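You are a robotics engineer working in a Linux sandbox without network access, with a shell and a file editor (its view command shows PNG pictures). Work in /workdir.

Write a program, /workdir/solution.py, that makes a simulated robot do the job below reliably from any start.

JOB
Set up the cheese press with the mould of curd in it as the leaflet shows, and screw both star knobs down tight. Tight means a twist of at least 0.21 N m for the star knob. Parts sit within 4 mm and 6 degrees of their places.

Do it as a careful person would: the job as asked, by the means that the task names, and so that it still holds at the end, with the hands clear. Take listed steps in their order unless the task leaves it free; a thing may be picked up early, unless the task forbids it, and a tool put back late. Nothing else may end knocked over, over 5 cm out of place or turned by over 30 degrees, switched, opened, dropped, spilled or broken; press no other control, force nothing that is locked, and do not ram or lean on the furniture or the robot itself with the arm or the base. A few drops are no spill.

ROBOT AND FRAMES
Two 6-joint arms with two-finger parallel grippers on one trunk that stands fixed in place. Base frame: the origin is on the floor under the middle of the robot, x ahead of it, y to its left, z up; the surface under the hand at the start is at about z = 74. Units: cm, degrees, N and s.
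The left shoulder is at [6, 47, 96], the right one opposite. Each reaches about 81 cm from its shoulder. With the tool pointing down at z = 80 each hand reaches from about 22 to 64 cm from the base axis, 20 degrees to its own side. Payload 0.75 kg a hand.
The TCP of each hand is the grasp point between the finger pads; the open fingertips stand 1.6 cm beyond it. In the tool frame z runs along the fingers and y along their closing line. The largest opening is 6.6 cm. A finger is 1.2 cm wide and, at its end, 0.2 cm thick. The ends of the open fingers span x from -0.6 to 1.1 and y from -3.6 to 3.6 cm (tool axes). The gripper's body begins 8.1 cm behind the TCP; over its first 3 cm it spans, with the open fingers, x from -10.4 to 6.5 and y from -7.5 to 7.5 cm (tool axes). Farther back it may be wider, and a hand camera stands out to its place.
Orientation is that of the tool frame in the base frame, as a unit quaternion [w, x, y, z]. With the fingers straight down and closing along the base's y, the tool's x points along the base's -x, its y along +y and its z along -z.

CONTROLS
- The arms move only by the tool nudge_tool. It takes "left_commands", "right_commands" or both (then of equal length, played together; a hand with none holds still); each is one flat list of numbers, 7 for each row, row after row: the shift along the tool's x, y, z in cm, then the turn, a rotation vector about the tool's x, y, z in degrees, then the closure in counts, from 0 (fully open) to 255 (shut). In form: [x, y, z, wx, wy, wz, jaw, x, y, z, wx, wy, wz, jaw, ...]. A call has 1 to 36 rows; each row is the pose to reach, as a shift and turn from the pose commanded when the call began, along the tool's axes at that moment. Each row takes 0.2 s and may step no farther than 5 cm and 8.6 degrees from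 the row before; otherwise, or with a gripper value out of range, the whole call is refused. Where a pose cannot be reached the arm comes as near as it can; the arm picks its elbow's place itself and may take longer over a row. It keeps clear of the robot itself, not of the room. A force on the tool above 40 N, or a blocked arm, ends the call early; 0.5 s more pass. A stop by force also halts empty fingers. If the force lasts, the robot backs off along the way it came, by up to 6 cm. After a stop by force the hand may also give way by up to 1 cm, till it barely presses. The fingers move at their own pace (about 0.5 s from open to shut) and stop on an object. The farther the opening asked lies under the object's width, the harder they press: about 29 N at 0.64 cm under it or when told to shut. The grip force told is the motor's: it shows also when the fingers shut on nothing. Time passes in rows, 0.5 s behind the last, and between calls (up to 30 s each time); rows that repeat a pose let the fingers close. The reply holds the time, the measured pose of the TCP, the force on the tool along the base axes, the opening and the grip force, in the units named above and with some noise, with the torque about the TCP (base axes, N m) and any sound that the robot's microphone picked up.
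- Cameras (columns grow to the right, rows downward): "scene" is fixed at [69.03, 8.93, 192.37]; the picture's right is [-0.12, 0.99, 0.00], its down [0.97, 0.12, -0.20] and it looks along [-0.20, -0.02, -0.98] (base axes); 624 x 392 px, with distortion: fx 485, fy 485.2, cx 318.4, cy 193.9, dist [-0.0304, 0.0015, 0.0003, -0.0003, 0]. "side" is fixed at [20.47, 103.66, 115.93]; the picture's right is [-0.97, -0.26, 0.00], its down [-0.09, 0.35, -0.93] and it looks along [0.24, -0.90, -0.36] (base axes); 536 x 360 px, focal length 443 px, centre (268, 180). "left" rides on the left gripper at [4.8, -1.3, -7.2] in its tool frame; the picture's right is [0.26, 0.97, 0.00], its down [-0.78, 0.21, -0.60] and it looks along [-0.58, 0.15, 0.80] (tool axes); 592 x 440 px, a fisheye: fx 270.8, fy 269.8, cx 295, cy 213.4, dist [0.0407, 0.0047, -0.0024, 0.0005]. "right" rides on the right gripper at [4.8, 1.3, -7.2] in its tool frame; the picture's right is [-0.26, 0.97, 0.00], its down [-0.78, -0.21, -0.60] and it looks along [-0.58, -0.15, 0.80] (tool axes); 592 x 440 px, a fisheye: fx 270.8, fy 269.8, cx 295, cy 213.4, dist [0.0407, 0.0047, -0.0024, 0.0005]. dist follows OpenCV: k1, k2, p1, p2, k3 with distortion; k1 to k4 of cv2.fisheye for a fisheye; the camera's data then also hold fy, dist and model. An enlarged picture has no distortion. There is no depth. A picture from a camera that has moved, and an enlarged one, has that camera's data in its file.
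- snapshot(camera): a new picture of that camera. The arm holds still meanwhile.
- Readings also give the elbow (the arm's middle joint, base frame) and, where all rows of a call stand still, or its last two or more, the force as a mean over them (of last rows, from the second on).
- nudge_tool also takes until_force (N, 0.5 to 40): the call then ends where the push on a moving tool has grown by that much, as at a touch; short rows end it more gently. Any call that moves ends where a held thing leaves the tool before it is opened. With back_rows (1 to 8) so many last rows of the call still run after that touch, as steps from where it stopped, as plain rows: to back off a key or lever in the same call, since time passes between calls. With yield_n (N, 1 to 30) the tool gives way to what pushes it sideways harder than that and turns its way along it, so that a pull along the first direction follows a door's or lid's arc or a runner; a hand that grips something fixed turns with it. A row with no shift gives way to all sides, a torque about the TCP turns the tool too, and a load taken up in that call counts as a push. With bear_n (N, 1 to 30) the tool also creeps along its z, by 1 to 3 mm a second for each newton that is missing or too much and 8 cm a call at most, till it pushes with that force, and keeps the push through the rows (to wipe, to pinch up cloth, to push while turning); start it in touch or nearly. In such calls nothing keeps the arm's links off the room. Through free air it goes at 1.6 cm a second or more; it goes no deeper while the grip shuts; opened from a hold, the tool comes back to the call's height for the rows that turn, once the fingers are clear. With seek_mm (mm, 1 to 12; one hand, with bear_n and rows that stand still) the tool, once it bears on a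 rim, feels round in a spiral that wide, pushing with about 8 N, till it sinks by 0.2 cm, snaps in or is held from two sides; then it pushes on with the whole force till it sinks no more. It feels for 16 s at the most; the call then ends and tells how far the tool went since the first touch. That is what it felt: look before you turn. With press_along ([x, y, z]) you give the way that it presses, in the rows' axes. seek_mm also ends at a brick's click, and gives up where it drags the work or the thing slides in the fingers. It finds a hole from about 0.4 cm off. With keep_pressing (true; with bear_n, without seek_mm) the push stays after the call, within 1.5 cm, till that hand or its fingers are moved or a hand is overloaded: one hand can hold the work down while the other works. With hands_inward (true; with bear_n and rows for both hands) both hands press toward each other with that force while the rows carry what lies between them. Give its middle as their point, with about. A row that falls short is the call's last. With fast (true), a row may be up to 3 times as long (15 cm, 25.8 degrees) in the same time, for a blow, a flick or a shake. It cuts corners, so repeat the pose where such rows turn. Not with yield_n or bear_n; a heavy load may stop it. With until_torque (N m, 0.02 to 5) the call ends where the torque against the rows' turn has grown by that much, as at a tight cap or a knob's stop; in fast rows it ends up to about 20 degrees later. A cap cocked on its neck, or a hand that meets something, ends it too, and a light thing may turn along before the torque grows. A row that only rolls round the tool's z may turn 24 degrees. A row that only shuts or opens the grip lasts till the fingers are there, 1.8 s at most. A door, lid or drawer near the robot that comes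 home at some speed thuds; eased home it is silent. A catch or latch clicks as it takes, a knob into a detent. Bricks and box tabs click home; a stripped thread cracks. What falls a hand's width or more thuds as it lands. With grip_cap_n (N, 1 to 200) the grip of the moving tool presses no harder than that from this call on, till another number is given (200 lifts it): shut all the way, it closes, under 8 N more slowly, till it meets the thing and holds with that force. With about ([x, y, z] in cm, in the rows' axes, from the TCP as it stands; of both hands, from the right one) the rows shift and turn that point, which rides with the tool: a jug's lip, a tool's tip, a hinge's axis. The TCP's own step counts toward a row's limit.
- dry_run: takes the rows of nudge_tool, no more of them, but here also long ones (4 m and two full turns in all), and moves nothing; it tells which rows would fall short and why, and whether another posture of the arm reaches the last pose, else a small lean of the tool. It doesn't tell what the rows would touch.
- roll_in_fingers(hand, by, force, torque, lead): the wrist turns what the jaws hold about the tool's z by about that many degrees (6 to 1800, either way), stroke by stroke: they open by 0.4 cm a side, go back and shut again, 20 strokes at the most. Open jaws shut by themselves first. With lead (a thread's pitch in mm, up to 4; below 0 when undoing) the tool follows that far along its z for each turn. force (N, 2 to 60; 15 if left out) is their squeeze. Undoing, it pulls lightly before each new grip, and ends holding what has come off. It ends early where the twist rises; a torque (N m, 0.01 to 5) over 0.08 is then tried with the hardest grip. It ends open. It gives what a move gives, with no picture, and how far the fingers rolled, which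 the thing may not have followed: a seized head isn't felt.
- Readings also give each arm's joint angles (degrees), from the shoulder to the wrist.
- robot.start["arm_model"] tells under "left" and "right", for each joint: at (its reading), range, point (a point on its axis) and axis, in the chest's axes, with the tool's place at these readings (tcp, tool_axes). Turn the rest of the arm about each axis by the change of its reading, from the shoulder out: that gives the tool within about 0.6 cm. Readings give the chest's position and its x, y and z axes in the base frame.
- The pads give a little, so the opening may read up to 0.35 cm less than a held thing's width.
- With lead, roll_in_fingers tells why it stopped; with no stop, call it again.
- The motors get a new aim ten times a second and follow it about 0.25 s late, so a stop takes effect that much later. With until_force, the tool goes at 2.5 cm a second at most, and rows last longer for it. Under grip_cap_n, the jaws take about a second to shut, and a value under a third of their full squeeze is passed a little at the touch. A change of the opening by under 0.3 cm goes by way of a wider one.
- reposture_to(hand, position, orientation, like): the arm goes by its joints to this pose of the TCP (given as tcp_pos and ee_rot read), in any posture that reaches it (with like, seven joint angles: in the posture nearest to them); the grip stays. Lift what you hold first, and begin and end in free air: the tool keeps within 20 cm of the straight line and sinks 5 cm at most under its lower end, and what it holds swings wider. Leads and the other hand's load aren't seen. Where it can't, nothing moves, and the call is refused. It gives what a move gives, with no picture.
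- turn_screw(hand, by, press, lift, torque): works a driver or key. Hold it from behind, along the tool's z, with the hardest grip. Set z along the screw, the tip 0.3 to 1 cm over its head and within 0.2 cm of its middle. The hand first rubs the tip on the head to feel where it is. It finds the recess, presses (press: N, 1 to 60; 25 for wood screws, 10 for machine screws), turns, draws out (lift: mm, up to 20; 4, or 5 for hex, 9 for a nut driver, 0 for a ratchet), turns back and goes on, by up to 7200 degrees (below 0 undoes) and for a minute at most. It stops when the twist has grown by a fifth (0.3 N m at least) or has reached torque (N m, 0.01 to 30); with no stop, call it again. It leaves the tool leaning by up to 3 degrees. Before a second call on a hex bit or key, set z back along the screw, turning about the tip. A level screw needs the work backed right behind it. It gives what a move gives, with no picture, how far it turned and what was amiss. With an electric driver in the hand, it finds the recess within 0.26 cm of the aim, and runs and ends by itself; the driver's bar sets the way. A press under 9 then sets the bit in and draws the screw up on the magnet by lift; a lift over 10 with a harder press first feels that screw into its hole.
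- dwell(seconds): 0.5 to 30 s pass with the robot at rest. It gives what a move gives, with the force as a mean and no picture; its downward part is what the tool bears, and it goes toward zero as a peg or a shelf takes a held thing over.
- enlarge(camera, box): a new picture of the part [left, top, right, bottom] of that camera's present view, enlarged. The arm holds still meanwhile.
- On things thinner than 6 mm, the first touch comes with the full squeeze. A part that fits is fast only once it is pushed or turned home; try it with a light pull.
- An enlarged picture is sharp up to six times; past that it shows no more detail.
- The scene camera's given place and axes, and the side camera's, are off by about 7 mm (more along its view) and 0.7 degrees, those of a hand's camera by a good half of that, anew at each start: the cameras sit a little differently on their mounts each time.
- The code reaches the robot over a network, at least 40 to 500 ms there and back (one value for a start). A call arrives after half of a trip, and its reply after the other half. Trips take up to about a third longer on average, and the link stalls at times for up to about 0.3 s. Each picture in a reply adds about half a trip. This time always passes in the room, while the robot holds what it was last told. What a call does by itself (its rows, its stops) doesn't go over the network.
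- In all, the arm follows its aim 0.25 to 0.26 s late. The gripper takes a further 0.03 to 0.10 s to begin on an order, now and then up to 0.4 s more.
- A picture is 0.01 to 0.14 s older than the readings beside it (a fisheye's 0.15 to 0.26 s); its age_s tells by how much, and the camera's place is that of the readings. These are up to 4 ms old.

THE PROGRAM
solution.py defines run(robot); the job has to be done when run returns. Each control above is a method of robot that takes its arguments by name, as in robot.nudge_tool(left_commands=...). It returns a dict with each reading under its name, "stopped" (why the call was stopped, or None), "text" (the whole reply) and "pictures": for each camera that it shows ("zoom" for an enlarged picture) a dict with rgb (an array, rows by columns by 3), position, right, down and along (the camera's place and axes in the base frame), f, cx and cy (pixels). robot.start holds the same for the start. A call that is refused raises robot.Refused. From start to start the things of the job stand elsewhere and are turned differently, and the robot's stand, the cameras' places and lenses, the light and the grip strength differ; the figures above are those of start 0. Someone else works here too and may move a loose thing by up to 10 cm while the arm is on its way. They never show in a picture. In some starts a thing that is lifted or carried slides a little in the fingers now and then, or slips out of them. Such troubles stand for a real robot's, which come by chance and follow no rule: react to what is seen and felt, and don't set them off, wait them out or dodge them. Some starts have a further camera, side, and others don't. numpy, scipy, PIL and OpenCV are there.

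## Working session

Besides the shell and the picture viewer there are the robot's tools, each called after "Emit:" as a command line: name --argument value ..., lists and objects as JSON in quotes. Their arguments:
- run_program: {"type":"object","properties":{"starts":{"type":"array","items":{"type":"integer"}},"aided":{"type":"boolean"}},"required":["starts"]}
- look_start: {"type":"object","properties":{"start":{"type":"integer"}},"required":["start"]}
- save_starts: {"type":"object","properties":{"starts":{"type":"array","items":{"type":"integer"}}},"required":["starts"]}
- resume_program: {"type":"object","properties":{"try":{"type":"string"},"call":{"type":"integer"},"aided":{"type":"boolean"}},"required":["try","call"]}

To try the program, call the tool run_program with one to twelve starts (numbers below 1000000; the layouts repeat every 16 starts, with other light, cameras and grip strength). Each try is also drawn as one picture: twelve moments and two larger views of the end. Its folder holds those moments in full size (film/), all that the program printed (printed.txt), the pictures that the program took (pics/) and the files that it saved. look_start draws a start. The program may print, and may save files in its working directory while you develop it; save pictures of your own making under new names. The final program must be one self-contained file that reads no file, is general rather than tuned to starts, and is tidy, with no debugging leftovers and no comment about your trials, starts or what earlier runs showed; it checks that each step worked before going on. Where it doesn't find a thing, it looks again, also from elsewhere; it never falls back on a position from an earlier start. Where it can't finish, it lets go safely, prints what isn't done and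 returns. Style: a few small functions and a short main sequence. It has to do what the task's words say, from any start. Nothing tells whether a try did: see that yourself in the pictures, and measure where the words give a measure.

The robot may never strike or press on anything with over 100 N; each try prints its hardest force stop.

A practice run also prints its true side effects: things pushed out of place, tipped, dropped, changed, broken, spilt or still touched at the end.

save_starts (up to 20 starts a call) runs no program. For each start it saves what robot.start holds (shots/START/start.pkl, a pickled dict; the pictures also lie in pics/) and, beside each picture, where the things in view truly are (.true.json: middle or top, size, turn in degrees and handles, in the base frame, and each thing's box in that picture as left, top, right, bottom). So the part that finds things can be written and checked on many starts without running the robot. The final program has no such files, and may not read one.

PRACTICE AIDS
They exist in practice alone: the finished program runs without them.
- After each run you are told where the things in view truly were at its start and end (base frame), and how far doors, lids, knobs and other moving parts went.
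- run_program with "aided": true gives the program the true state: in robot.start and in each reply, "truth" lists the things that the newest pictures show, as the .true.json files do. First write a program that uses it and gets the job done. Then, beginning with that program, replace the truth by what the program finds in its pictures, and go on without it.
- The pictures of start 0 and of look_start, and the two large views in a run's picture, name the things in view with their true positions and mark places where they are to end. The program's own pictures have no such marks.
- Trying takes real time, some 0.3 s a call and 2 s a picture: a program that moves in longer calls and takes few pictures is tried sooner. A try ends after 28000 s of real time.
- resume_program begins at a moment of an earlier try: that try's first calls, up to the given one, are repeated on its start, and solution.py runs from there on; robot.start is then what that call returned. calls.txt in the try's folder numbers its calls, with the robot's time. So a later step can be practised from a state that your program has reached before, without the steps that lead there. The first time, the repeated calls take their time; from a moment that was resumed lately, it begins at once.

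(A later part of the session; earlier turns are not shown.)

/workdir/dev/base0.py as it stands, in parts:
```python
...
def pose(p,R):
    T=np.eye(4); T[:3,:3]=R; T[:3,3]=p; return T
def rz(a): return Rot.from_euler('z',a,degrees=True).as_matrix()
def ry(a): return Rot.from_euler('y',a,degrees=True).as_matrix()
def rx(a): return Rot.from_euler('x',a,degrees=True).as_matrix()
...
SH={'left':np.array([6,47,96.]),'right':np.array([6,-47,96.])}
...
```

```bash
cd /workdir; d=$(ls -d runs/* | tail -1); ls $d $d/pics | tr '\n' ' '; cat $d/printed.txt
```

```text
runs/004_start0: calls.txt film film.png log.pkl pics printed.txt solution.py  runs/004_start0/pics: 000_left.json 000_left.png 000_right.json 000_right.png 000_scene.json 000_scene.png 000_side.json 000_side.png 007_scene.json 007_scene.png 008_zoom.json 008_zoom.png 009_zoom.json 009_zoom.png 010_zoom.json 010_zoom.png 011_zoom.json 011_zoom.png 015_right.json 015_right.png 017_right.json 017_right.png 019_right.json 019_right.png 021_right.json 021_right.png 024_right.json 024_right.png 026_right.json 026_right.png 028_right.json 028_right.png 030_right.json 030_right.png 033_right.json 033_right.png 035_right.json 035_right.png time: 1.7
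left_tcp_pos: [25.32, 24.72, 107.73]
left_ee_rot: [-0.001, 0.256, 0.967, 0.001]
left_contact_force: [2.8, -3.6, 1.9]
left_moment: [-0.09, -0.07, 0.02]
left_width: 6.57
left_finger_force: 0.1
left_joint angles: [49.1, -12.1, 0.0, 99.9, 0.0, 92.4, 19.3]
left_elbow: [5.73, 47.43, 126.47]
right_tcp_pos: [33.64, -10.99, 101.86]
right_ee_rot: [-0.003, -0.001, 1.0, -0.006]
right_contact_force: [1.9, 3.1, 1.5]
right_moment: [-0.06, 0.06, 0.0]
right_width: 6.62
right_finger_force: 0.1
right_joint angles: [52.5, 19.6, 0.0, 71.2, -0.1, 90.0, 52.4]
right_elbow: [15.41, -34.61, 122.45]
left joints allow a turn about the tool's z of: [190.0, -150.0]
chest position: [-0.0, 0.02, 96.0]
chest axes: [[1.0, 0.0, 0.0], [0.0, 1.0, 0.0], [0.0, 0.0, 1.0]] [] 1.4681713581085205 ['stopped', 'text', 'time', 'left_tcp_pos', 'left_ee_rot', 'left_contact_force', 'left_moment', 'left_width', 'left_finger_force', 'left_joint angles', 'left_elbow', 'right_tcp_pos', 'right_ee_rot', 'right_contact_force', 'right_moment', 'right_width', 'right_finger_force', 'right_joint angles', 'right_elbow', "left joints allow a turn about the tool's z of", 'chest position', 'chest axes', 'truth', 'pictures', 'wall']
(array([-0.15, -0.24, -0.7 ]), array([-1.89, -0.16, -0.67])) (array([-0.13,  0.15, -0.76]), array([ 1.73, -0.21,  0.51]))
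[37.5, -14.4, 95] 0 (array([ 0.05, -0.18,  0.17]), array([ 0.17,  0.2 , -0.44])) [-4.4, -4.0, -2.0] [45.7, 20.4, 0.0, 82.9, 0.2, 76.7, 0.0] None 1.4
2.162583589553833
[37.5, -14.4, 84] 0 (array([0.3 , 0.22, 0.76]), array([ 0.54, -0.39, -0.19])) [1.3, 1.2, 1.8] [45.9, 28.2, 0.0, 91.5, 0.1, 59.7, 0.0] None 1.13
1.5875558853149414
[37.5, -28, 84] 0 (array([-0.12,  0.17, -0.7 ]), array([-0.28,  0.99,  0.01])) [4.4, 3.0, -1.4] [31.3, 17.0, 0.0, 113.9, 0.4, 50.1, -0.2] None 1.25
1.698997974395752
[53, -16, 86] 10 (array([-0.34, -0.22,  0.25]), array([ 0.3 ,  0.28, -0.36])) [-6.1, -4.6, -0.2] [33.3, 40.2, 0.0, 67.5, 0.4, 62.5, 0.0] None 1.54
1.708510398864746
[53, -16, 81] 20 (array([-0.13, -0.08, -0.32]), array([-0.09,  0.73,  0.03])) [3.9, 2.6, 0.4] [33.3, 40.1, 0.0, 81.1, 0.6, 39.5, -0.5] None 0.94
2.4013829231262207
[66, -22, 86] 35 (array([-0.65,  0.11, -0.09]), array([0.29, 0.78, 0.13])) [-6.3, -3.8, 0.1] [22.8, 44.3, 0.0, 67.0, 1.0, 34.3, -0.6] None 1.07
1.838292121887207
[68, -21, 80] 40 (array([-0.44,  0.07,  0.06]), array([ 0.13,  1.2 , -0.16])) [-7.1, -2.9, 1.5] [22.9, 53.1, 0.0, 63.9, 0.7, 24.1, -0.1] None 0.76
1.7262096405029297
[68, -33, 92] 45 (array([-0.09,  0.32, -1.82]), array([ 0.29,  1.81, -0.09])) [8.9, 2.2, -0.9] [12.9, 35.8, 0.0, 78.0, 0.7, 22.8, 0.0] None 1.36
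1.716383934020996
[50, -20, 104] 30 (array([ 0.16, -0.21, -1.59]), array([-0.56,  1.6 , -0.21])) [-0.1, -0.3, -3.6] [31.1, 12.7, 0.0, 84.9, 0.5, 54.1, -0.3] None 1.6
2.5477700233459473
[50.8, -0.9, 101] 30 (array([-0.25, -0.11,  0.41]), array([ 0.02, -0.02, -0.39])) [-7.9, -7.7, -4.1] [46.0, 41.5, 0.0, 40.5, -0.2, 68.0, 0.4] None 1.59
1.8620414733886719
0 0.1 [ 0.12  0.11 -0.15] (array([-0.23, -0.  ,  0.26]), array([ 0.02, -0.02, -0.39])) [-8.0, -9.0, -3.6] 0.65
0 0.1 [ 0.1   0.   -0.02] (array([-0.23, -0.  ,  0.24]), array([ 0.02, -0.02, -0.39])) [-9.1, -8.8, -3.8] 0.73
0 0.1 [ 0.11 -0.03  0.01] (array([-0.22, -0.03,  0.25]), array([-0.09, -0.07, -0.42])) [-7.6, -8.6, -3.8] 0.68
0 0.1 [ 0.15  0.05 -0.01] (array([-0.17,  0.02,  0.24]), array([-0.09, -0.07, -0.42])) [-7.6, -7.6, -3.3] 0.85
0 0.2 [ 0.16 -0.05  0.  ] (array([-0.21, -0.03,  0.24]), array([-0.04, -0.17, -0.43])) [-8.6, -8.7, -3.1] 1.42
0 0.2 [ 0.24  0.   -0.01] (array([-0.17, -0.03,  0.23]), array([-0.04, -0.17, -0.43])) [-9.1, -8.8, -4.2] 0.68
0 -0.1 [0.01 0.   0.  ] (array([-0.06, -0.03,  0.23]), array([-0.04, -0.17, -0.43])) [-7.0, -6.5, -2.7] 0.67
0 -0.1 [ 0.    0.   -0.01] (array([ 0.04, -0.03,  0.22]), array([-0.04, -0.17, -0.43])) [0.2, -0.9, 0.6] 0.66
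0 -0.1 [-0.01  0.   -0.03] (array([ 0.13, -0.03,  0.19]), array([-0.09, -0.07, -0.42])) [3.4, 3.3, 2.5] 0.76
0 -0.1 [-0.11 -0.04 -0.41] (array([ 0.12, -0.07, -0.22]), array([-0.31,  0.11, -0.36])) [4.8, 5.4, 2.5] 0.72
0 -0.2 [-0.09  0.01 -0.31] (array([ 0.23, -0.06, -0.53]), array([-0.54,  0.49, -0.11])) [5.3, 6.2, 2.9] 0.75
0 -0.2 [-0.23 -0.05 -1.  ] (array([ 0.2 , -0.11, -1.53]), array([-1.16,  1.11, -0.16])) [8.9, 8.5, 3.5] 1.41
0 -0.4 [-0.35  0.11 -0.37] (array([ 0.25, -0.  , -1.9 ]), array([-1.2 ,  1.48, -0.14])) [10.6, 9.3, 2.3] 0.7
0 0.4 [0.06 0.04 0.42] (array([-0.09,  0.04, -1.48]), array([-0.97,  1.22, -0.14])) [-4.2, -3.9, -4.0] 0.72
1 0.1 [0.08 0.07 0.54] (array([-0.01,  0.01, -0.94]), array([-0.68,  0.83, -0.12])) [-5.7, -5.5, -4.2] 0.7
1 0.1 [0.03 0.03 0.29] (array([ 0.02, -0.06, -0.65]), array([-0.45,  0.65, -0.18])) [-6.4, -7.1, -4.6] 0.73
1 0.1 [0.06 0.06 0.35] (array([ 0.08, -0.1 , -0.3 ]), array([-0.25,  0.46, -0.13])) [-7.1, -8.6, -3.0] 0.67
1 0.1 [0.   0.   0.04] (array([ 0.08, -0.2 , -0.26]), array([-0.21,  0.36, -0.14])) [-5.7, -6.4, -2.4] 0.68
1 0.2 [-0.07  0.21  0.48] (array([ 0.01, -0.19,  0.22]), array([ 0.13,  0.11, -0.08])) [-8.4, -8.3, -3.4] 1.5
1 0.2 [-0.04  0.21  0.  ] (array([-0.03, -0.18,  0.22]), array([ 0.13,  0.11, -0.08])) [-8.7, -8.6, -3.9] 0.73
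1 -0.1 [-0.02  0.01 -0.01] (array([-0.05, -0.07,  0.21]), array([ 0.13,  0.11, -0.08])) [-1.2, -0.5, 1.0] 0.7
1 -0.1 [ 0.   -0.01 -0.03] (array([-0.05,  0.02,  0.18]), array([ 0.13,  0.11, -0.08])) [3.5, 2.7, 2.4] 0.67
1 -0.1 [ 0.03 -0.02 -0.03] (array([-0.02,  0.1 ,  0.15]), array([ 0.09,  0.22, -0.06])) [3.7, 3.3, 3.4] 0.63
1 -0.1 [ 0.08 -0.13 -0.24] (array([ 0.06,  0.07, -0.09]), array([-0.12,  0.16, -0.16])) [4.8, 5.0, 2.6] 0.68
1 -0.2 [-0.02 -0.19 -0.63] (array([ 0.04,  0.08, -0.72]), array([-0.56,  0.61, -0.2 ])) [6.8, 6.4, 3.3] 0.89
1 -0.2 [ 0.05 -0.13 -0.45] (array([ 0.09,  0.15, -1.17]), array([-0.87,  0.99, -0.12])) [7.8, 7.7, 2.2] 1.48
1 -0.4 [ 0.   -0.42 -0.74] (array([ 0.09,  0.13, -1.91]), array([-1.3 ,  1.44, -0.16])) [9.3, 10.1, 1.9] 0.74
1 0.4 [0.01 0.08 0.52] (array([ 0.1 , -0.19, -1.39]), array([-1.06,  1.15, -0.13])) [-3.1, -4.2, -2.6] 0.67
2 0.1 [0.   0.03 0.08] (array([ 0.1 , -0.16, -1.41]), array([-0.91,  1.09, -0.11])) [-3.6, -4.6, -3.3] 0.61
2 0.1 [0.01 0.03 0.34] (array([ 0.11, -0.13, -1.17]), array([-0.82,  0.89, -0.14])) [-3.5, -4.9, -2.8] 0.75
2 0.1 [0.02 0.03 0.33] (array([ 0.13, -0.1 , -0.94]), array([-0.75,  0.8 , -0.25])) [-5.0, -4.6, -3.8] 0.68
2 0.1 [-0.09  0.01  0.04] (array([ 0.04, -0.09, -1.  ]), array([-0.75,  0.8 , -0.25])) [-5.9, -4.8, -3.1] 0.71
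2 0.2 [0.03 0.   0.13] (array([ 0.07, -0.09, -1.07]), array([-0.75,  0.8 , -0.25])) [-5.4, -5.5, -4.1] 1.39
2 0.2 [-0.03 -0.01  0.36] (array([ 0.04, -0.1 , -0.91]), array([-0.6 ,  0.71, -0.19])) [-4.0, -6.4, -4.3] 0.66
2 -0.1 [0.   0.   0.03] (array([ 0.04, -0.1 , -0.78]), array([-0.6 ,  0.71, -0.19])) [0.1, -0.7, -0.3] 0.84
2 -0.1 [0.   0.   0.01] (array([ 0.04, -0.1 , -0.67]), array([-0.6 ,  0.71, -0.19])) [1.5, 0.7, 1.4] 0.71
2 -0.1 [0.05 0.05 0.03] (array([ 0.09, -0.05, -0.54]), array([-0.41,  0.55, -0.19])) [2.5, 2.7, 1.7] 0.69
2 -0.1 [0.01 0.02 0.01] (array([ 0.1 , -0.03, -0.43]), array([-0.41,  0.55, -0.19])) [2.3, 2.2, 1.5] 0.69
2 -0.2 [ 0.01  0.03 -0.31] (array([ 0.11, -0.  , -0.54]), array([-0.41,  0.55, -0.19])) [6.0, 6.3, 2.9] 0.68
2 -0.2 [ 0.    0.02 -0.19] (array([ 0.11,  0.02, -0.53]), array([-0.41,  0.55, -0.19])) [6.3, 5.9, 2.3] 1.27
2 -0.4 [-0.01 -0.03 -0.59] (array([ 0.1 , -0.01, -0.72]), array([-0.56,  0.61, -0.2 ])) [6.2, 7.1, 2.2] 0.73
2 0.4 [-0.06 -0.05 -0.06] (array([ 0.04, -0.06, -1.18]), array([-0.82,  0.89, -0.14])) [-1.9, -2.7, -2.9] 0.51
(array([ 0.03, -0.05, -1.07]), array([-0.68,  0.83, -0.12])) time: 65.7
left_tcp_pos: [17.82, 72.27, 107.42]
left_ee_rot: [-0.002, -0.5, 0.866, -0.011]
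left_contact_force: [0.2, -0.3, 0.0]
left_mean force: [-0.17, -0.46, -0.13]
left_moment: [0.0, -0.01, 0.0]
left_width: 6.57
left_finger_force: 0.1
left_joint angles: [-65.6, -14.5, 0.0, 102.8, 0.9, 92.7, -5.5]
left_elbow: [5.0, 45.2, 126.66]
right_tcp_pos: [50.83, -0.95, 99.93]
right_ee_rot: [0.23, -0.376, 0.893, 0.098]
right_contact_force: [-1.7, -1.7, -2.0]
right_mean force: [-2.21, -2.48, -2.34]
right_moment: [0.12, -0.08, -0.01]
right_width: 6.62
right_finger_force: 0.1
right_joint angles: [45.7, 43.1, 0.0, 40.0, 0.1, 68.0, 0.0]
right_elbow: [23.39, -29.17, 113.95]
chest position: [-0.0, 0.02, 96.0]
chest axes: [[1.0, 0.0, 0.0], [0.0, 1.0, 0.0], [0.0, 0.0, 1.0]]
```

```bash
cd /workdir; cat > dev/kin.py <<'EOF'
import numpy as np, pickle
from base0 import *
UP=np.hypot(30,6); OFF=np.degrees(np.arctan2(6,30)); FORE=30.0; HAND=19.97
def fk(side,q):
    s=-1 if side=='left' else 1
    az=rz(s*q[0]); a=np.radians(q[1]+OFF)
    E=SH[side]+az@np.array([UP*np.sin(a),0,UP*np.cos(a)])
    F=az@ry(q[1]+q[2]-90); W=E+FORE*F[:,0]
    H=F@rx(s*q[3])@ry(q[4])@rx(s*q[5])
    R=H@np.array([[0,0,1],[0,1,0],[-1,0,0.]])
    return pose(W+HAND*R[:,2],R),E
def ik(side,T):
    s=-1 if side=='left' else 1
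    W=T[:3,3]-HAND*T[:3,2]-SH[side]; az=np.degrees(np.arctan2(W[1],W[0])); r=np.hypot(W[0],W[1]); d=np.linalg.norm(W)
    el=np.degrees(np.arctan2(W[2],r)); 
    A=np.degrees(np.arccos(np.clip((UP**2+d*d-FORE**2)/(2*UP*d),-1,1))); B=np.degrees(np.arccos(np.clip((FORE**2+d*d-UP**2)/(2*FORE*d),-1,1)))
    q2=90-(el+A)-OFF; pitch=B-el; q4=pitch+90-q2
    H=(rz(az)@ry(pitch)).T@T[:3,:3]@np.array([[0,0,1],[0,1,0],[-1,0,0.]]).T
    a,b,c=Rot.from_matrix(H).as_euler('XYX',degrees=True)
    return np.array([s*az,q2,q4,s*a,b,s*c])
def rd(r,side):
    q=r[side+'_ee_rot']; return pose(r[side+'_tcp_pos'],Rot.from_quat([*q[1:],q[0]]).as_matrix())
def jq(r,side): return np.delete(np.array(r[side+'_joint angles']),2)
EOF
cd dev; python3 - <<'EOF'
from kin import *
np.set_printoptions(precision=2,suppress=True,linewidth=200)
LOG=pickle.load(open('../runs/004_start0/log.pkl','rb'))
for side in ('left','right'):
  cmd=rd(LOG[0][2],side); print(side, jq(LOG[0][2],side), ik(side,cmd))
  qprev=jq(LOG[0][2],side)
  for n,k,r in LOG[1:]:
    if side+'_commands' in k:
        row=k[side+'_commands'][-7:]; cmd=cmd@pose(row[:3],Rot.from_rotvec(row[3:6],degrees=True).as_matrix())
        q=jq(r,side); T,E=fk(side,q); qm=ik(side,rd(r,side))
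        print('q',q,'dq',qm-qprev,'cmd-q',ik(side,cmd)-qm, 'ik-q',np.abs(qm-q).max().round(2),(T[:3,3]-r[side+'_tcp_pos'])); qprev=qm
EOF
```

```text
left [50.3  8.2 84.3  0.  88.3 50.2] [50.37  8.06 84.44 -0.1  88.15 50.26]
q [ 49.1 -12.1  99.9   0.   92.4  19.3] dq [ -1.21 -20.32  15.7   -0.03   3.98 -30.77] cmd-q [ 0.09 -0.87  0.34  0.03  0.38 -0.25] ik-q 0.13 [-0.01 -0.01  0.04]
q [-65.1 -14.9 103.5   0.9  93.1  -5.7] dq [-114.2    -2.88    3.6     0.97    0.76  -25.17] cmd-q [ 0.75 -0.5  -0.9  -0.94 -0.26  1.38] ik-q 0.11 [0.01 0.04 0.01]
right [52.5 19.6 71.2 -0.1 90.1 52.4] [52.55 19.43 71.4  -0.15 89.92 52.44]
q [ 49.4 -12.5 100.    0.1  92.3  19.6] dq [ -3.1  -32.21  28.96   0.13   2.19 -32.79] cmd-q [-0.22 -0.38  0.18 -0.03  0.36 -0.42] ik-q 0.16 [0.03 0.07 0.03]
q [-65.1 -14.8 103.6   0.9  92.8  -5.7] dq [-114.53   -2.33    3.5     0.88    0.47  -25.21] cmd-q [ 0.77 -0.56 -0.95 -0.91  0.02  1.25] ik-q 0.14 [ 0.02 -0.03 -0.03]
q [ 12.5 -12.1 105.4   0.8  87.1  12.8] dq [77.68  2.79  1.78 -0.11 -5.65 18.45] cmd-q [ 1.02  0.61 -0.8  -0.8  -0.22  0.72] ik-q 0.05 [ 0.03 -0.02 -0.  ]
q [45.7 20.4 82.9  0.2 76.7  0. ] dq [ 33.12  32.48 -22.46  -0.54 -10.41 -12.78] cmd-q [ 0.32  0.25 -0.05 -0.26 -0.21 -0.07] ik-q 0.08 [ 0.02  0.03 -0.01]
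q [45.9 28.2 91.5  0.1 59.7  0. ] dq [  0.2    7.79   8.69  -0.15 -17.15  -0.05] cmd-q [ 0.12  0.51  0.79 -0.11 -0.64 -0.01] ik-q 0.16 [0.   0.04 0.01]
q [ 31.3  17.  113.9   0.4  50.1  -0.2] dq [-14.59 -11.18  22.41   0.26  -9.57  -0.09] cmd-q [-0.17 -1.36  0.44 -0.36 -0.07  0.07] ik-q 0.17 [0.04 0.06 0.03]
q [33.3 40.2 67.5  0.4 62.5  0. ] dq [  2.01  23.1  -46.28   0.04  12.24   0.18] cmd-q [ 0.12  1.   -1.34 -0.41  0.27 -0.11] ik-q 0.29 [ 0.02  0.03 -0.01]
q [33.3 40.1 81.1  0.6 39.5 -0.5] dq [  0.     0.02  13.43   0.16 -22.85  -0.58] cmd-q [ 0.12 -0.36  0.15 -0.57 -0.46  0.47] ik-q 0.13 [0.01 0.03 0.01]
q [22.8 44.3 67.   1.  34.3 -0.6] dq [-10.49   4.16 -14.08   0.23  -5.14   0.17] cmd-q [-0.17  0.84 -1.55 -0.79  0.1   0.3 ] ik-q 0.3 [ 0.02  0.06 -0.  ]
q [22.9 53.1 63.9  0.7 24.1 -0.1] dq [  0.08   8.83  -3.14  -0.11 -10.24   0.26] cmd-q [-0.12  0.52 -0.42 -0.68 -1.15  0.04] ik-q 0.1 [-0.    0.04 -0.01]
q [12.9 35.8 78.   0.7 22.8  0. ] dq [ -9.93 -17.28  14.05   0.03  -1.12   0.07] cmd-q [-0.21 -1.89  0.48 -0.71 -0.3  -0.04] ik-q 0.08 [ 0.05 -0.03  0.03]
q [31.1 12.7 84.9  0.5 54.1 -0.3] dq [ 18.14 -23.11   6.88  -0.19  31.17  -0.38] cmd-q [ 0.46 -1.33 -0.65 -0.53  0.32  0.35] ik-q 0.05 [-0.    0.01 -0.01]
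q [46.  41.5 40.5 -0.2 68.   0.4] dq [ 14.92  28.68 -44.22  -0.84  13.86   0.96] cmd-q [-0.18  0.78 -0.65  0.31 -0.11 -0.61] ik-q 0.21 [ 0.    0.05 -0.04]
q [46.  42.1 39.7 -0.3 68.3  0.4] dq [-0.01  0.54 -0.69  0.01  0.15 -0.01] cmd-q [-0.25  0.51 -0.45  0.35 -0.04 -0.68] ik-q 0.32 [ 0.01  0.02 -0.06]
q [45.9 42.3 39.3 -0.3 68.4  0.4] dq [-0.08  0.26 -0.43  0.04  0.18 -0.08] cmd-q [-0.25  0.53 -0.52  0.35  0.02 -0.68] ik-q 0.28 [ 0.04  0.   -0.  ]
q [45.8 42.6 38.8 -0.3 68.6  0.3] dq [-0.07  0.28 -0.54 -0.07  0.31 -0.06] cmd-q [-0.25  0.53 -0.49  0.46 -0.06 -0.7 ] ik-q 0.24 [ 0.07  0.01 -0.04]
q [45.8 43.1 37.9 -0.3 69.   0.3] dq [-0.08  0.56 -1.01  0.04  0.45 -0.08] cmd-q [-0.25  0.26 -0.    0.46 -0.27 -0.69] ik-q 0.13 [ 0.    0.05 -0.04]
q [45.6 43.3 37.4 -0.2 69.2  0.1] dq [-0.14  0.18 -0.29  0.03  0.01 -0.14] cmd-q [-0.26  0.67 -0.8   0.51  0.22 -0.7 ] ik-q 0.34 [0.03 0.01 0.05]
q [45.4 44.  36.2 -0.1 69.8 -0.1] dq [-0.18  0.71 -1.28  0.1   0.58 -0.19] cmd-q [-0.23  0.58 -0.65  0.49  0.17 -0.66] ik-q 0.25 [ 0.02 -0.02 -0.01]
q [45.4 44.1 36.1 -0.1 69.8 -0.1] dq [-0.01  0.03 -0.06  0.    0.03 -0.01] cmd-q [-0.15  0.24 -0.02  0.45 -0.13 -0.58] ik-q 0.3 [ 0.04 -0.   -0.05]
q [45.4 44.  36.2 -0.1 69.7 -0.1] dq [ 0.   -0.01  0.03 -0.   -0.03  0.  ] cmd-q [-0.07 -0.06  0.51  0.41 -0.36 -0.5 ] ik-q 0.23 [ 0.04 -0.    0.02]
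q [45.4 44.  36.3 -0.1 69.7 -0.1] dq [-0.01  0.09 -0.15  0.05  0.16 -0.01] cmd-q [ 0.01 -0.45  1.21  0.32 -0.77 -0.41] ik-q 0.11 [ 0.03 -0.02 -0.02]
q [45.5 43.9 37.1 -0.1 69.3 -0.1] dq [ 0.05 -0.33  1.31 -0.03 -0.69 -0.01] cmd-q [ 0.03 -0.41  0.43  0.31 -0.32 -0.33] ik-q 0.49 [0.02 0.06 0.02]
q [45.5 43.9 37.7  0.1 69.1 -0.3] dq [-0.01  0.16  0.15  0.24  0.11 -0.25] cmd-q [ 0.19 -1.14  1.32 -0.02 -0.91  0.08] ik-q 0.08 [ 0.01  0.04 -0.05]
q [45.6 43.7 39.6  0.1 68.3 -0.1] dq [ 0.14 -0.18  1.97 -0.09 -0.92  0.2 ] cmd-q [ 0.2  -1.51  0.35 -0.01 -0.44  0.05] ik-q 0.12 [0.01 0.01 0.01]
q [45.9 43.3 41.   0.  67.6  0.2] dq [ 0.26 -0.43  1.4   0.11 -0.69  0.29] cmd-q [ 0.24 -2.13  0.85 -0.28 -0.61  0.08] ik-q 0.12 [ 0.03  0.   -0.02]
q [45.9 43.4 40.1  0.  68.1  0.2] dq [-0.01  0.   -0.7  -0.03  0.35 -0.  ] cmd-q [-0.06 -1.09 -0.35 -0.08 -0.1  -0.24] ik-q 0.31 [ 0.02  0.02 -0.02]
q [45.9 43.4 39.2  0.  68.5  0.2] dq [ 0.01  0.06 -0.99 -0.07  0.46 -0.02] cmd-q [ 0.   -0.87  0.13 -0.05 -0.33 -0.14] ik-q 0.22 [ 0.01  0.02 -0.  ]
q [45.9 43.5 38.6  0.  68.7  0.2] dq [-0.   -0.05 -0.37  0.    0.14  0.06] cmd-q [ 0.08 -0.53 -0.01 -0.09 -0.23 -0.13] ik-q 0.45 [ 0.04  0.05 -0.03]
q [45.9 43.5 37.9  0.  69.1  0.2] dq [-0.01  0.18 -0.92  0.03  0.46 -0.06] cmd-q [ 0.16 -0.43  0.37 -0.16 -0.45  0.01] ik-q 0.23 [0.01 0.02 0.04]
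q [45.9 43.5 37.9  0.  69.1  0.2] dq [ 0.02 -0.11  0.16 -0.05 -0.15  0.02] cmd-q [ 0.22 -0.02 -0.33 -0.15 -0.05  0.06] ik-q 0.4 [ 0.01  0.02 -0.  ]
q [46.1 43.6 36.9  0.  69.5  0.4] dq [ 0.18  0.16 -1.09 -0.    0.5   0.13] cmd-q [ 0.19  0.43 -0.37 -0.22 -0.04  0.09] ik-q 0.31 [-0.01  0.04  0.02]
q [46.3 44.2 35.9 -0.1 70.   0.5] dq [ 0.18  0.53 -0.98 -0.1   0.45  0.19] cmd-q [ 0.15  0.53 -0.56 -0.2   0.05  0.04] ik-q 0.33 [-0.03  0.05 -0.05]
q [46.3 44.2 36.  -0.1 69.9  0.5] dq [ 0.02 -0.04  0.09 -0.01 -0.05  0.02] cmd-q [ 0.05  0.24 -0.05 -0.15 -0.18 -0.05] ik-q 0.31 [-0.    0.05 -0.09]
q [46.3 44.1 36.1 -0.1 69.9  0.5] dq [-0.01 -0.05  0.16  0.   -0.1  -0.01] cmd-q [-0.01 -0.02  0.37 -0.12 -0.34 -0.12] ik-q 0.37 [-0.02  0.04 -0.02]
q [46.2 44.1 36.1 -0.1 69.9  0.5] dq [-0.05  0.15 -0.26  0.08  0.21 -0.06] cmd-q [-0.03 -0.48  1.2  -0.15 -0.81 -0.14] ik-q 0.11 [ 0.03 -0.02  0.01]
q [46.1 44.1 36.6 -0.2 69.6  0.5] dq [-0.08 -0.17  0.75 -0.19 -0.46 -0.01] cmd-q [-0.03 -0.6   1.    0.07 -0.6  -0.2 ] ik-q 0.36 [ 0.04 -0.01 -0.04]
q [46.  44.  37.8 -0.1 69.   0.4] dq [-0.12 -0.17  1.32  0.07 -0.53 -0.08] cmd-q [-0.05 -1.02  0.75  0.08 -0.56 -0.27] ik-q 0.48 [ 0.05  0.06 -0.02]
q [45.9 43.9 38.7 -0.1 68.7  0.2] dq [-0.16  0.17  0.4   0.18 -0.08 -0.25] cmd-q [-0.03 -1.74  1.38 -0.02 -0.95 -0.18] ik-q 0.12 [-0.    0.02 -0.03]
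q [45.6 43.2 41.3  0.1 67.4 -0.1] dq [-0.31 -0.71  2.52  0.16 -1.19 -0.29] cmd-q [-0.02 -2.11  0.81 -0.01 -0.63 -0.22] ik-q 0.16 [-0.01  0.05 -0.07]
q [45.6 43.2 40.3  0.1 68.  -0.1] dq [ 0.06 -0.01 -0.86 -0.05  0.49  0.02] cmd-q [ 0.22 -1.03 -0.28 -0.13 -0.25  0.08] ik-q 0.05 [ 0.03  0.01 -0.  ]
q [45.6 43.2 40.2  0.1 68.  -0.1] dq [ 0.   -0.06  0.01  0.06 -0.09 -0.01] cmd-q [ 0.22 -0.91 -0.59 -0.19  0.08  0.09] ik-q 0.16 [ 0.04  0.   -0.01]
q [45.6 43.3 39.5  0.1 68.5 -0.1] dq [ 0.05  0.01 -0.61 -0.12  0.39  0.06] cmd-q [ 0.17 -0.86 -0.28 -0.07 -0.07  0.03] ik-q 0.25 [ 0.05 -0.01 -0.07]
q [45.6 43.3 38.9  0.1 68.9 -0.1] dq [ 0.03  0.17 -0.9  -0.09  0.62  0.15] cmd-q [ 0.14 -0.97  0.33  0.02 -0.45 -0.12] ik-q 0.22 [ 0.05 -0.03 -0.05]
q [45.7 43.3 38.8  0.1 69.1  0. ] dq [ 0.07 -0.2   0.29 -0.04 -0.09  0.08] cmd-q [ 0.07 -0.71 -0.27  0.06 -0.12 -0.2 ] ik-q 0.34 [ 0.03  0.02 -0.06]
q [45.7 43.3 38.5  0.1 69.4  0. ] dq [-0.02  0.16 -0.54  0.01  0.38 -0.02] cmd-q [ 0.09 -0.74 -0.35  0.04 -0.01 -0.18] ik-q 0.18 [-0.02 -0.   -0.03]
q [45.7 43.4 37.8  0.1 70.   0. ] dq [-0.01 -0.13 -0.4   0.08  0.36 -0.07] cmd-q [ 0.1  -0.47 -0.59 -0.04  0.13 -0.11] ik-q 0.4 [ 0.   -0.   -0.13]
q [45.7 43.3 37.8  0.1 69.9  0. ] dq [ 0.    0.02 -0.09 -0.    0.07  0.  ] cmd-q [ 0.1  -0.56 -0.17 -0.04 -0.19 -0.11] ik-q 0.31 [ 0.02  0.01 -0.03]
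q [45.7 43.3 37.8  0.1 69.9  0. ] dq [ 0.    0.01 -0.03 -0.    0.02  0.  ] cmd-q [ 0.1  -0.64  0.18 -0.04 -0.47 -0.11] ik-q 0.28 [ 0.02  0.01 -0.04]
q [45.7 43.3 37.8  0.1 69.6  0. ] dq [-0.01 -0.03  0.07  0.02 -0.29 -0.01] cmd-q [ 0.1  -0.67  0.42 -0.06 -0.42 -0.1 ] ik-q 0.35 [ 0.03  0.03 -0.02]
q [45.7 43.3 37.9  0.1 69.6  0. ] dq [ 0.01  0.09 -0.19 -0.    0.1   0.01] cmd-q [ 0.1  -0.83  0.92 -0.05 -0.77 -0.11] ik-q 0.11 [ 0.01 -0.01 -0.09]
q [45.7 43.2 38.6  0.1 68.9  0. ] dq [ 0.01 -0.07  0.73 -0.01 -0.66  0.01] cmd-q [ 0.08 -0.88  0.79 -0.05 -0.59 -0.13] ik-q 0.13 [ 0.03 -0.   -0.03]
q [45.7 43.2 39.   0.1 68.5  0. ] dq [ 0.01 -0.05  0.46 -0.01 -0.41  0.02] cmd-q [ 0.07 -0.94  0.92 -0.04 -0.66 -0.14] ik-q 0.15 [ 0.05 -0.   -0.05]
q [45.7 43.1 40.2  0.1 67.5  0. ] dq [ 0.01 -0.21  1.48 -0.07 -1.12  0.02] cmd-q [ 0.06 -0.92  0.57  0.03 -0.47 -0.16] ik-q 0.43 [ 0.07  0.04 -0.01]
q [45.7 43.1 40.2  0.1 67.9  0. ] dq [-0.01  0.16 -0.3   0.05  0.53 -0.08] cmd-q [ 0.07 -0.88 -0.26 -0.02 -0.07 -0.08] ik-q 0.13 [ 0.04 -0.   -0.01]
```

```bash
cd /workdir; python3 - <<'EOF'
import cv2, numpy as np
P='runs/004_start0/pics/'
I=lambda i: cv2.imread(P+f'{i:03d}_right.png')
cv2.imwrite('/tmp/a.png',np.vstack([np.hstack([I(15),I(17),I(24)]),np.hstack([I(28),I(30),I(35)])]))
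EOF
```

```text
(no output)
```

View /tmp/a.png

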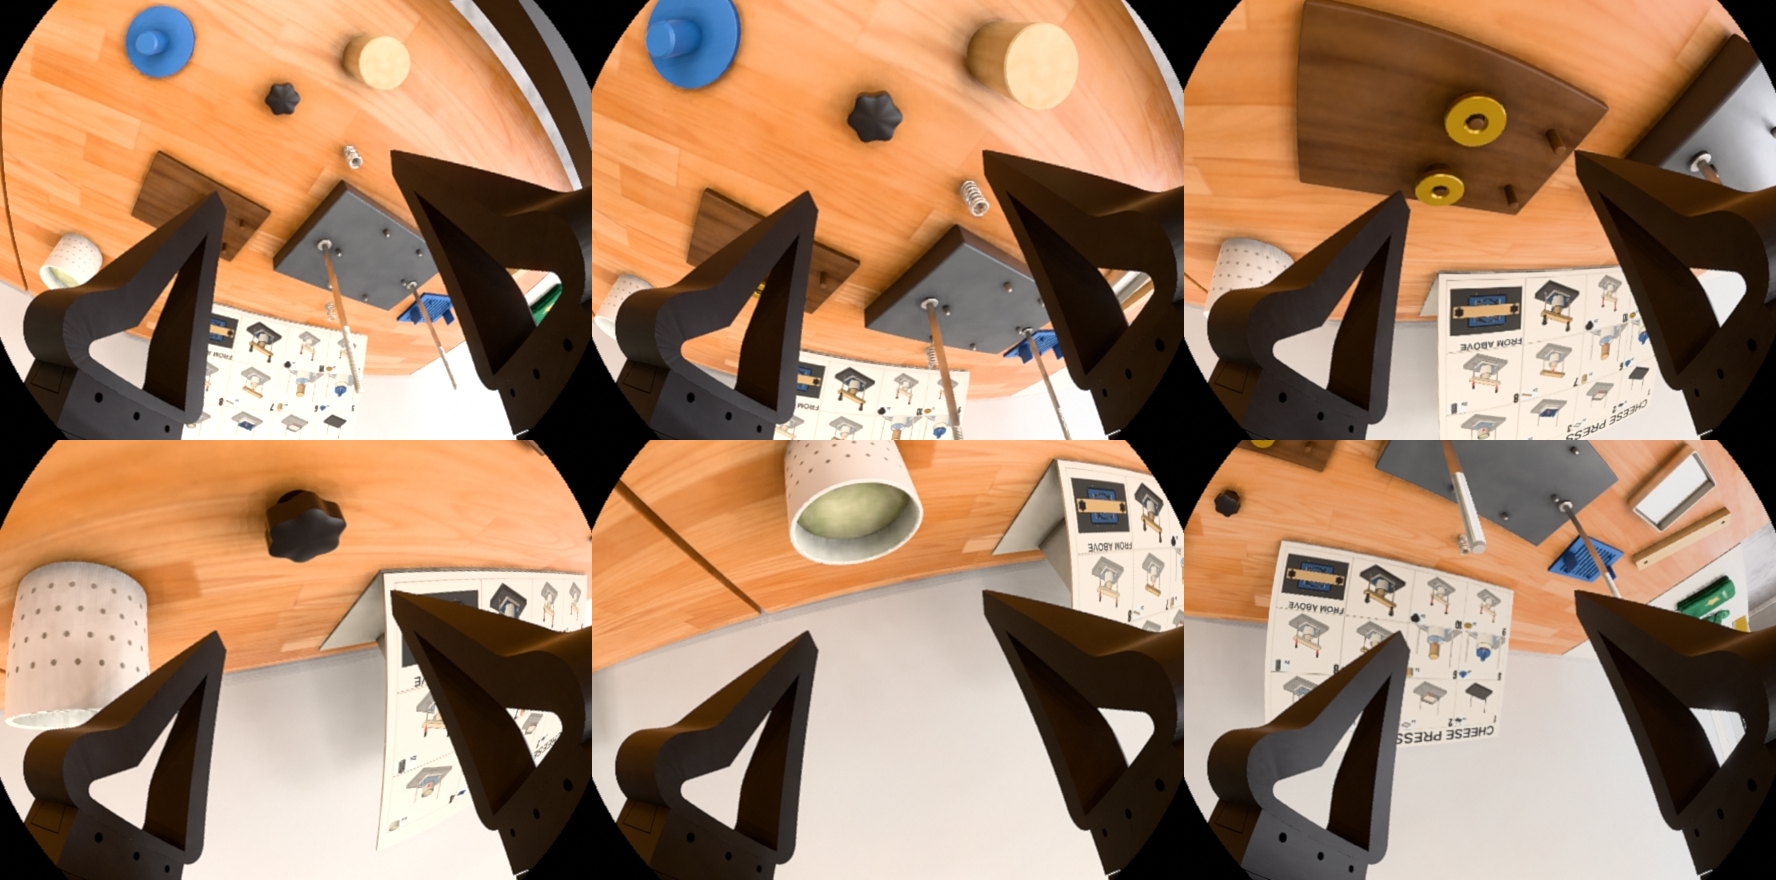

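```bash
cd /workdir/dev; cat > cam0.py <<'EOF'
import json, numpy as np, cv2
from scipy.spatial.transform import Rotation as Rot
class Cam:
    def __init__(s,p):
        s.rgb=p.get('rgb'); s.T=np.eye(4); R=np.array([p['right'],p['down'],p['along']]).T
        s.T[:3,:3]=Rot.from_matrix(R).as_matrix(); s.T[:3,3]=p['position']
        s.f=np.array([p['f'],p.get('fy',p['f'])]); s.c=np.array([p['cx'],p['cy']]); s.model=p.get('model'); s.k=np.array(p.get('dist',[0]*5),float)
    def lens(s,X):
        if s.model=='fisheye':
            r=np.hypot(X[...,0],X[...,1]); t=np.arctan2(r,X[...,2]); t2=t*t; k=s.k
            xy=X[...,:2]*(t*(1+t2*(k[0]+t2*(k[1]+t2*(k[2]+t2*k[3]))))/np.maximum(r,1e-9))[...,None]
        else:
            xy=X[...,:2]/np.maximum(X[...,2:],1e-3); x,y=xy[...,0],xy[...,1]; r2=x*x+y*y; k=s.k
            g=1+r2*(k[0]+r2*(k[1]+r2*k[4]))
            xy=np.stack([x*g+2*k[2]*x*y+k[3]*(r2+2*x*x),y*g+k[2]*(r2+2*y*y)+2*k[3]*x*y],-1)
        return xy*s.f+s.c
    def project(s,P,T=None):
        T=s.T if T is None else T
        return s.lens((np.asarray(P,float)-T[:3,3])@T[:3,:3])
def load(path):
    p=json.load(open(path+'.json')); p['rgb']=cv2.imread(path+'.png')[...,::-1].copy(); return Cam(p)
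def ortho(c,x0,x1,y0,y1,res,z=74,T=None):
    X,Y=np.meshgrid(np.arange(x0,x1,res),np.arange(y0,y1,res),indexing='ij')
    uv=c.project(np.stack([X,Y,np.full_like(X,z)],-1),T).astype(np.float32)
    return cv2.remap(c.rgb,uv[...,0],uv[...,1],cv2.INTER_LINEAR)
EOF
python3 - <<'EOF'
from cam0 import *
P='../runs/004_start0/pics/'
m=None
for i in (8,9,10,11):
    c=load(P+f'{i:03d}_zoom'); print(c.f,c.c,c.rgb.shape); o=ortho(c,20,85,-45,20,0.1)
    m=o if m is None else np.where(m.sum(-1,keepdims=True)>60,m,o)
h=ortho(load(P+'015_right'),20,85,-45,20,0.1)
def hp(a):
    g=np.log(a[...,1].astype(np.float32)+5); d=cv2.GaussianBlur(g,(0,0),1.2)-cv2.GaussianBlur(g,(0,0),8)
    return cv2.cvtColor(np.clip(128+d*2000,0,255).astype(np.uint8),cv2.COLOR_GRAY2RGB)
cv2.imwrite('/tmp/a.png',np.vstack([np.hstack([m,h]),np.hstack([hp(m),hp(h)])])[...,::-1])
EOF
```

```text
[1246.5 1246.5] [592.8 269.2] (388, 624, 3)
[1245.1 1245.1] [ -3.3 269.1] (388, 624, 3)
[1240.4 1240.4] [592.1 -92.3] (388, 624, 3)
[1238.4 1238.4] [ -2.4 -92.2] (388, 624, 3)
```

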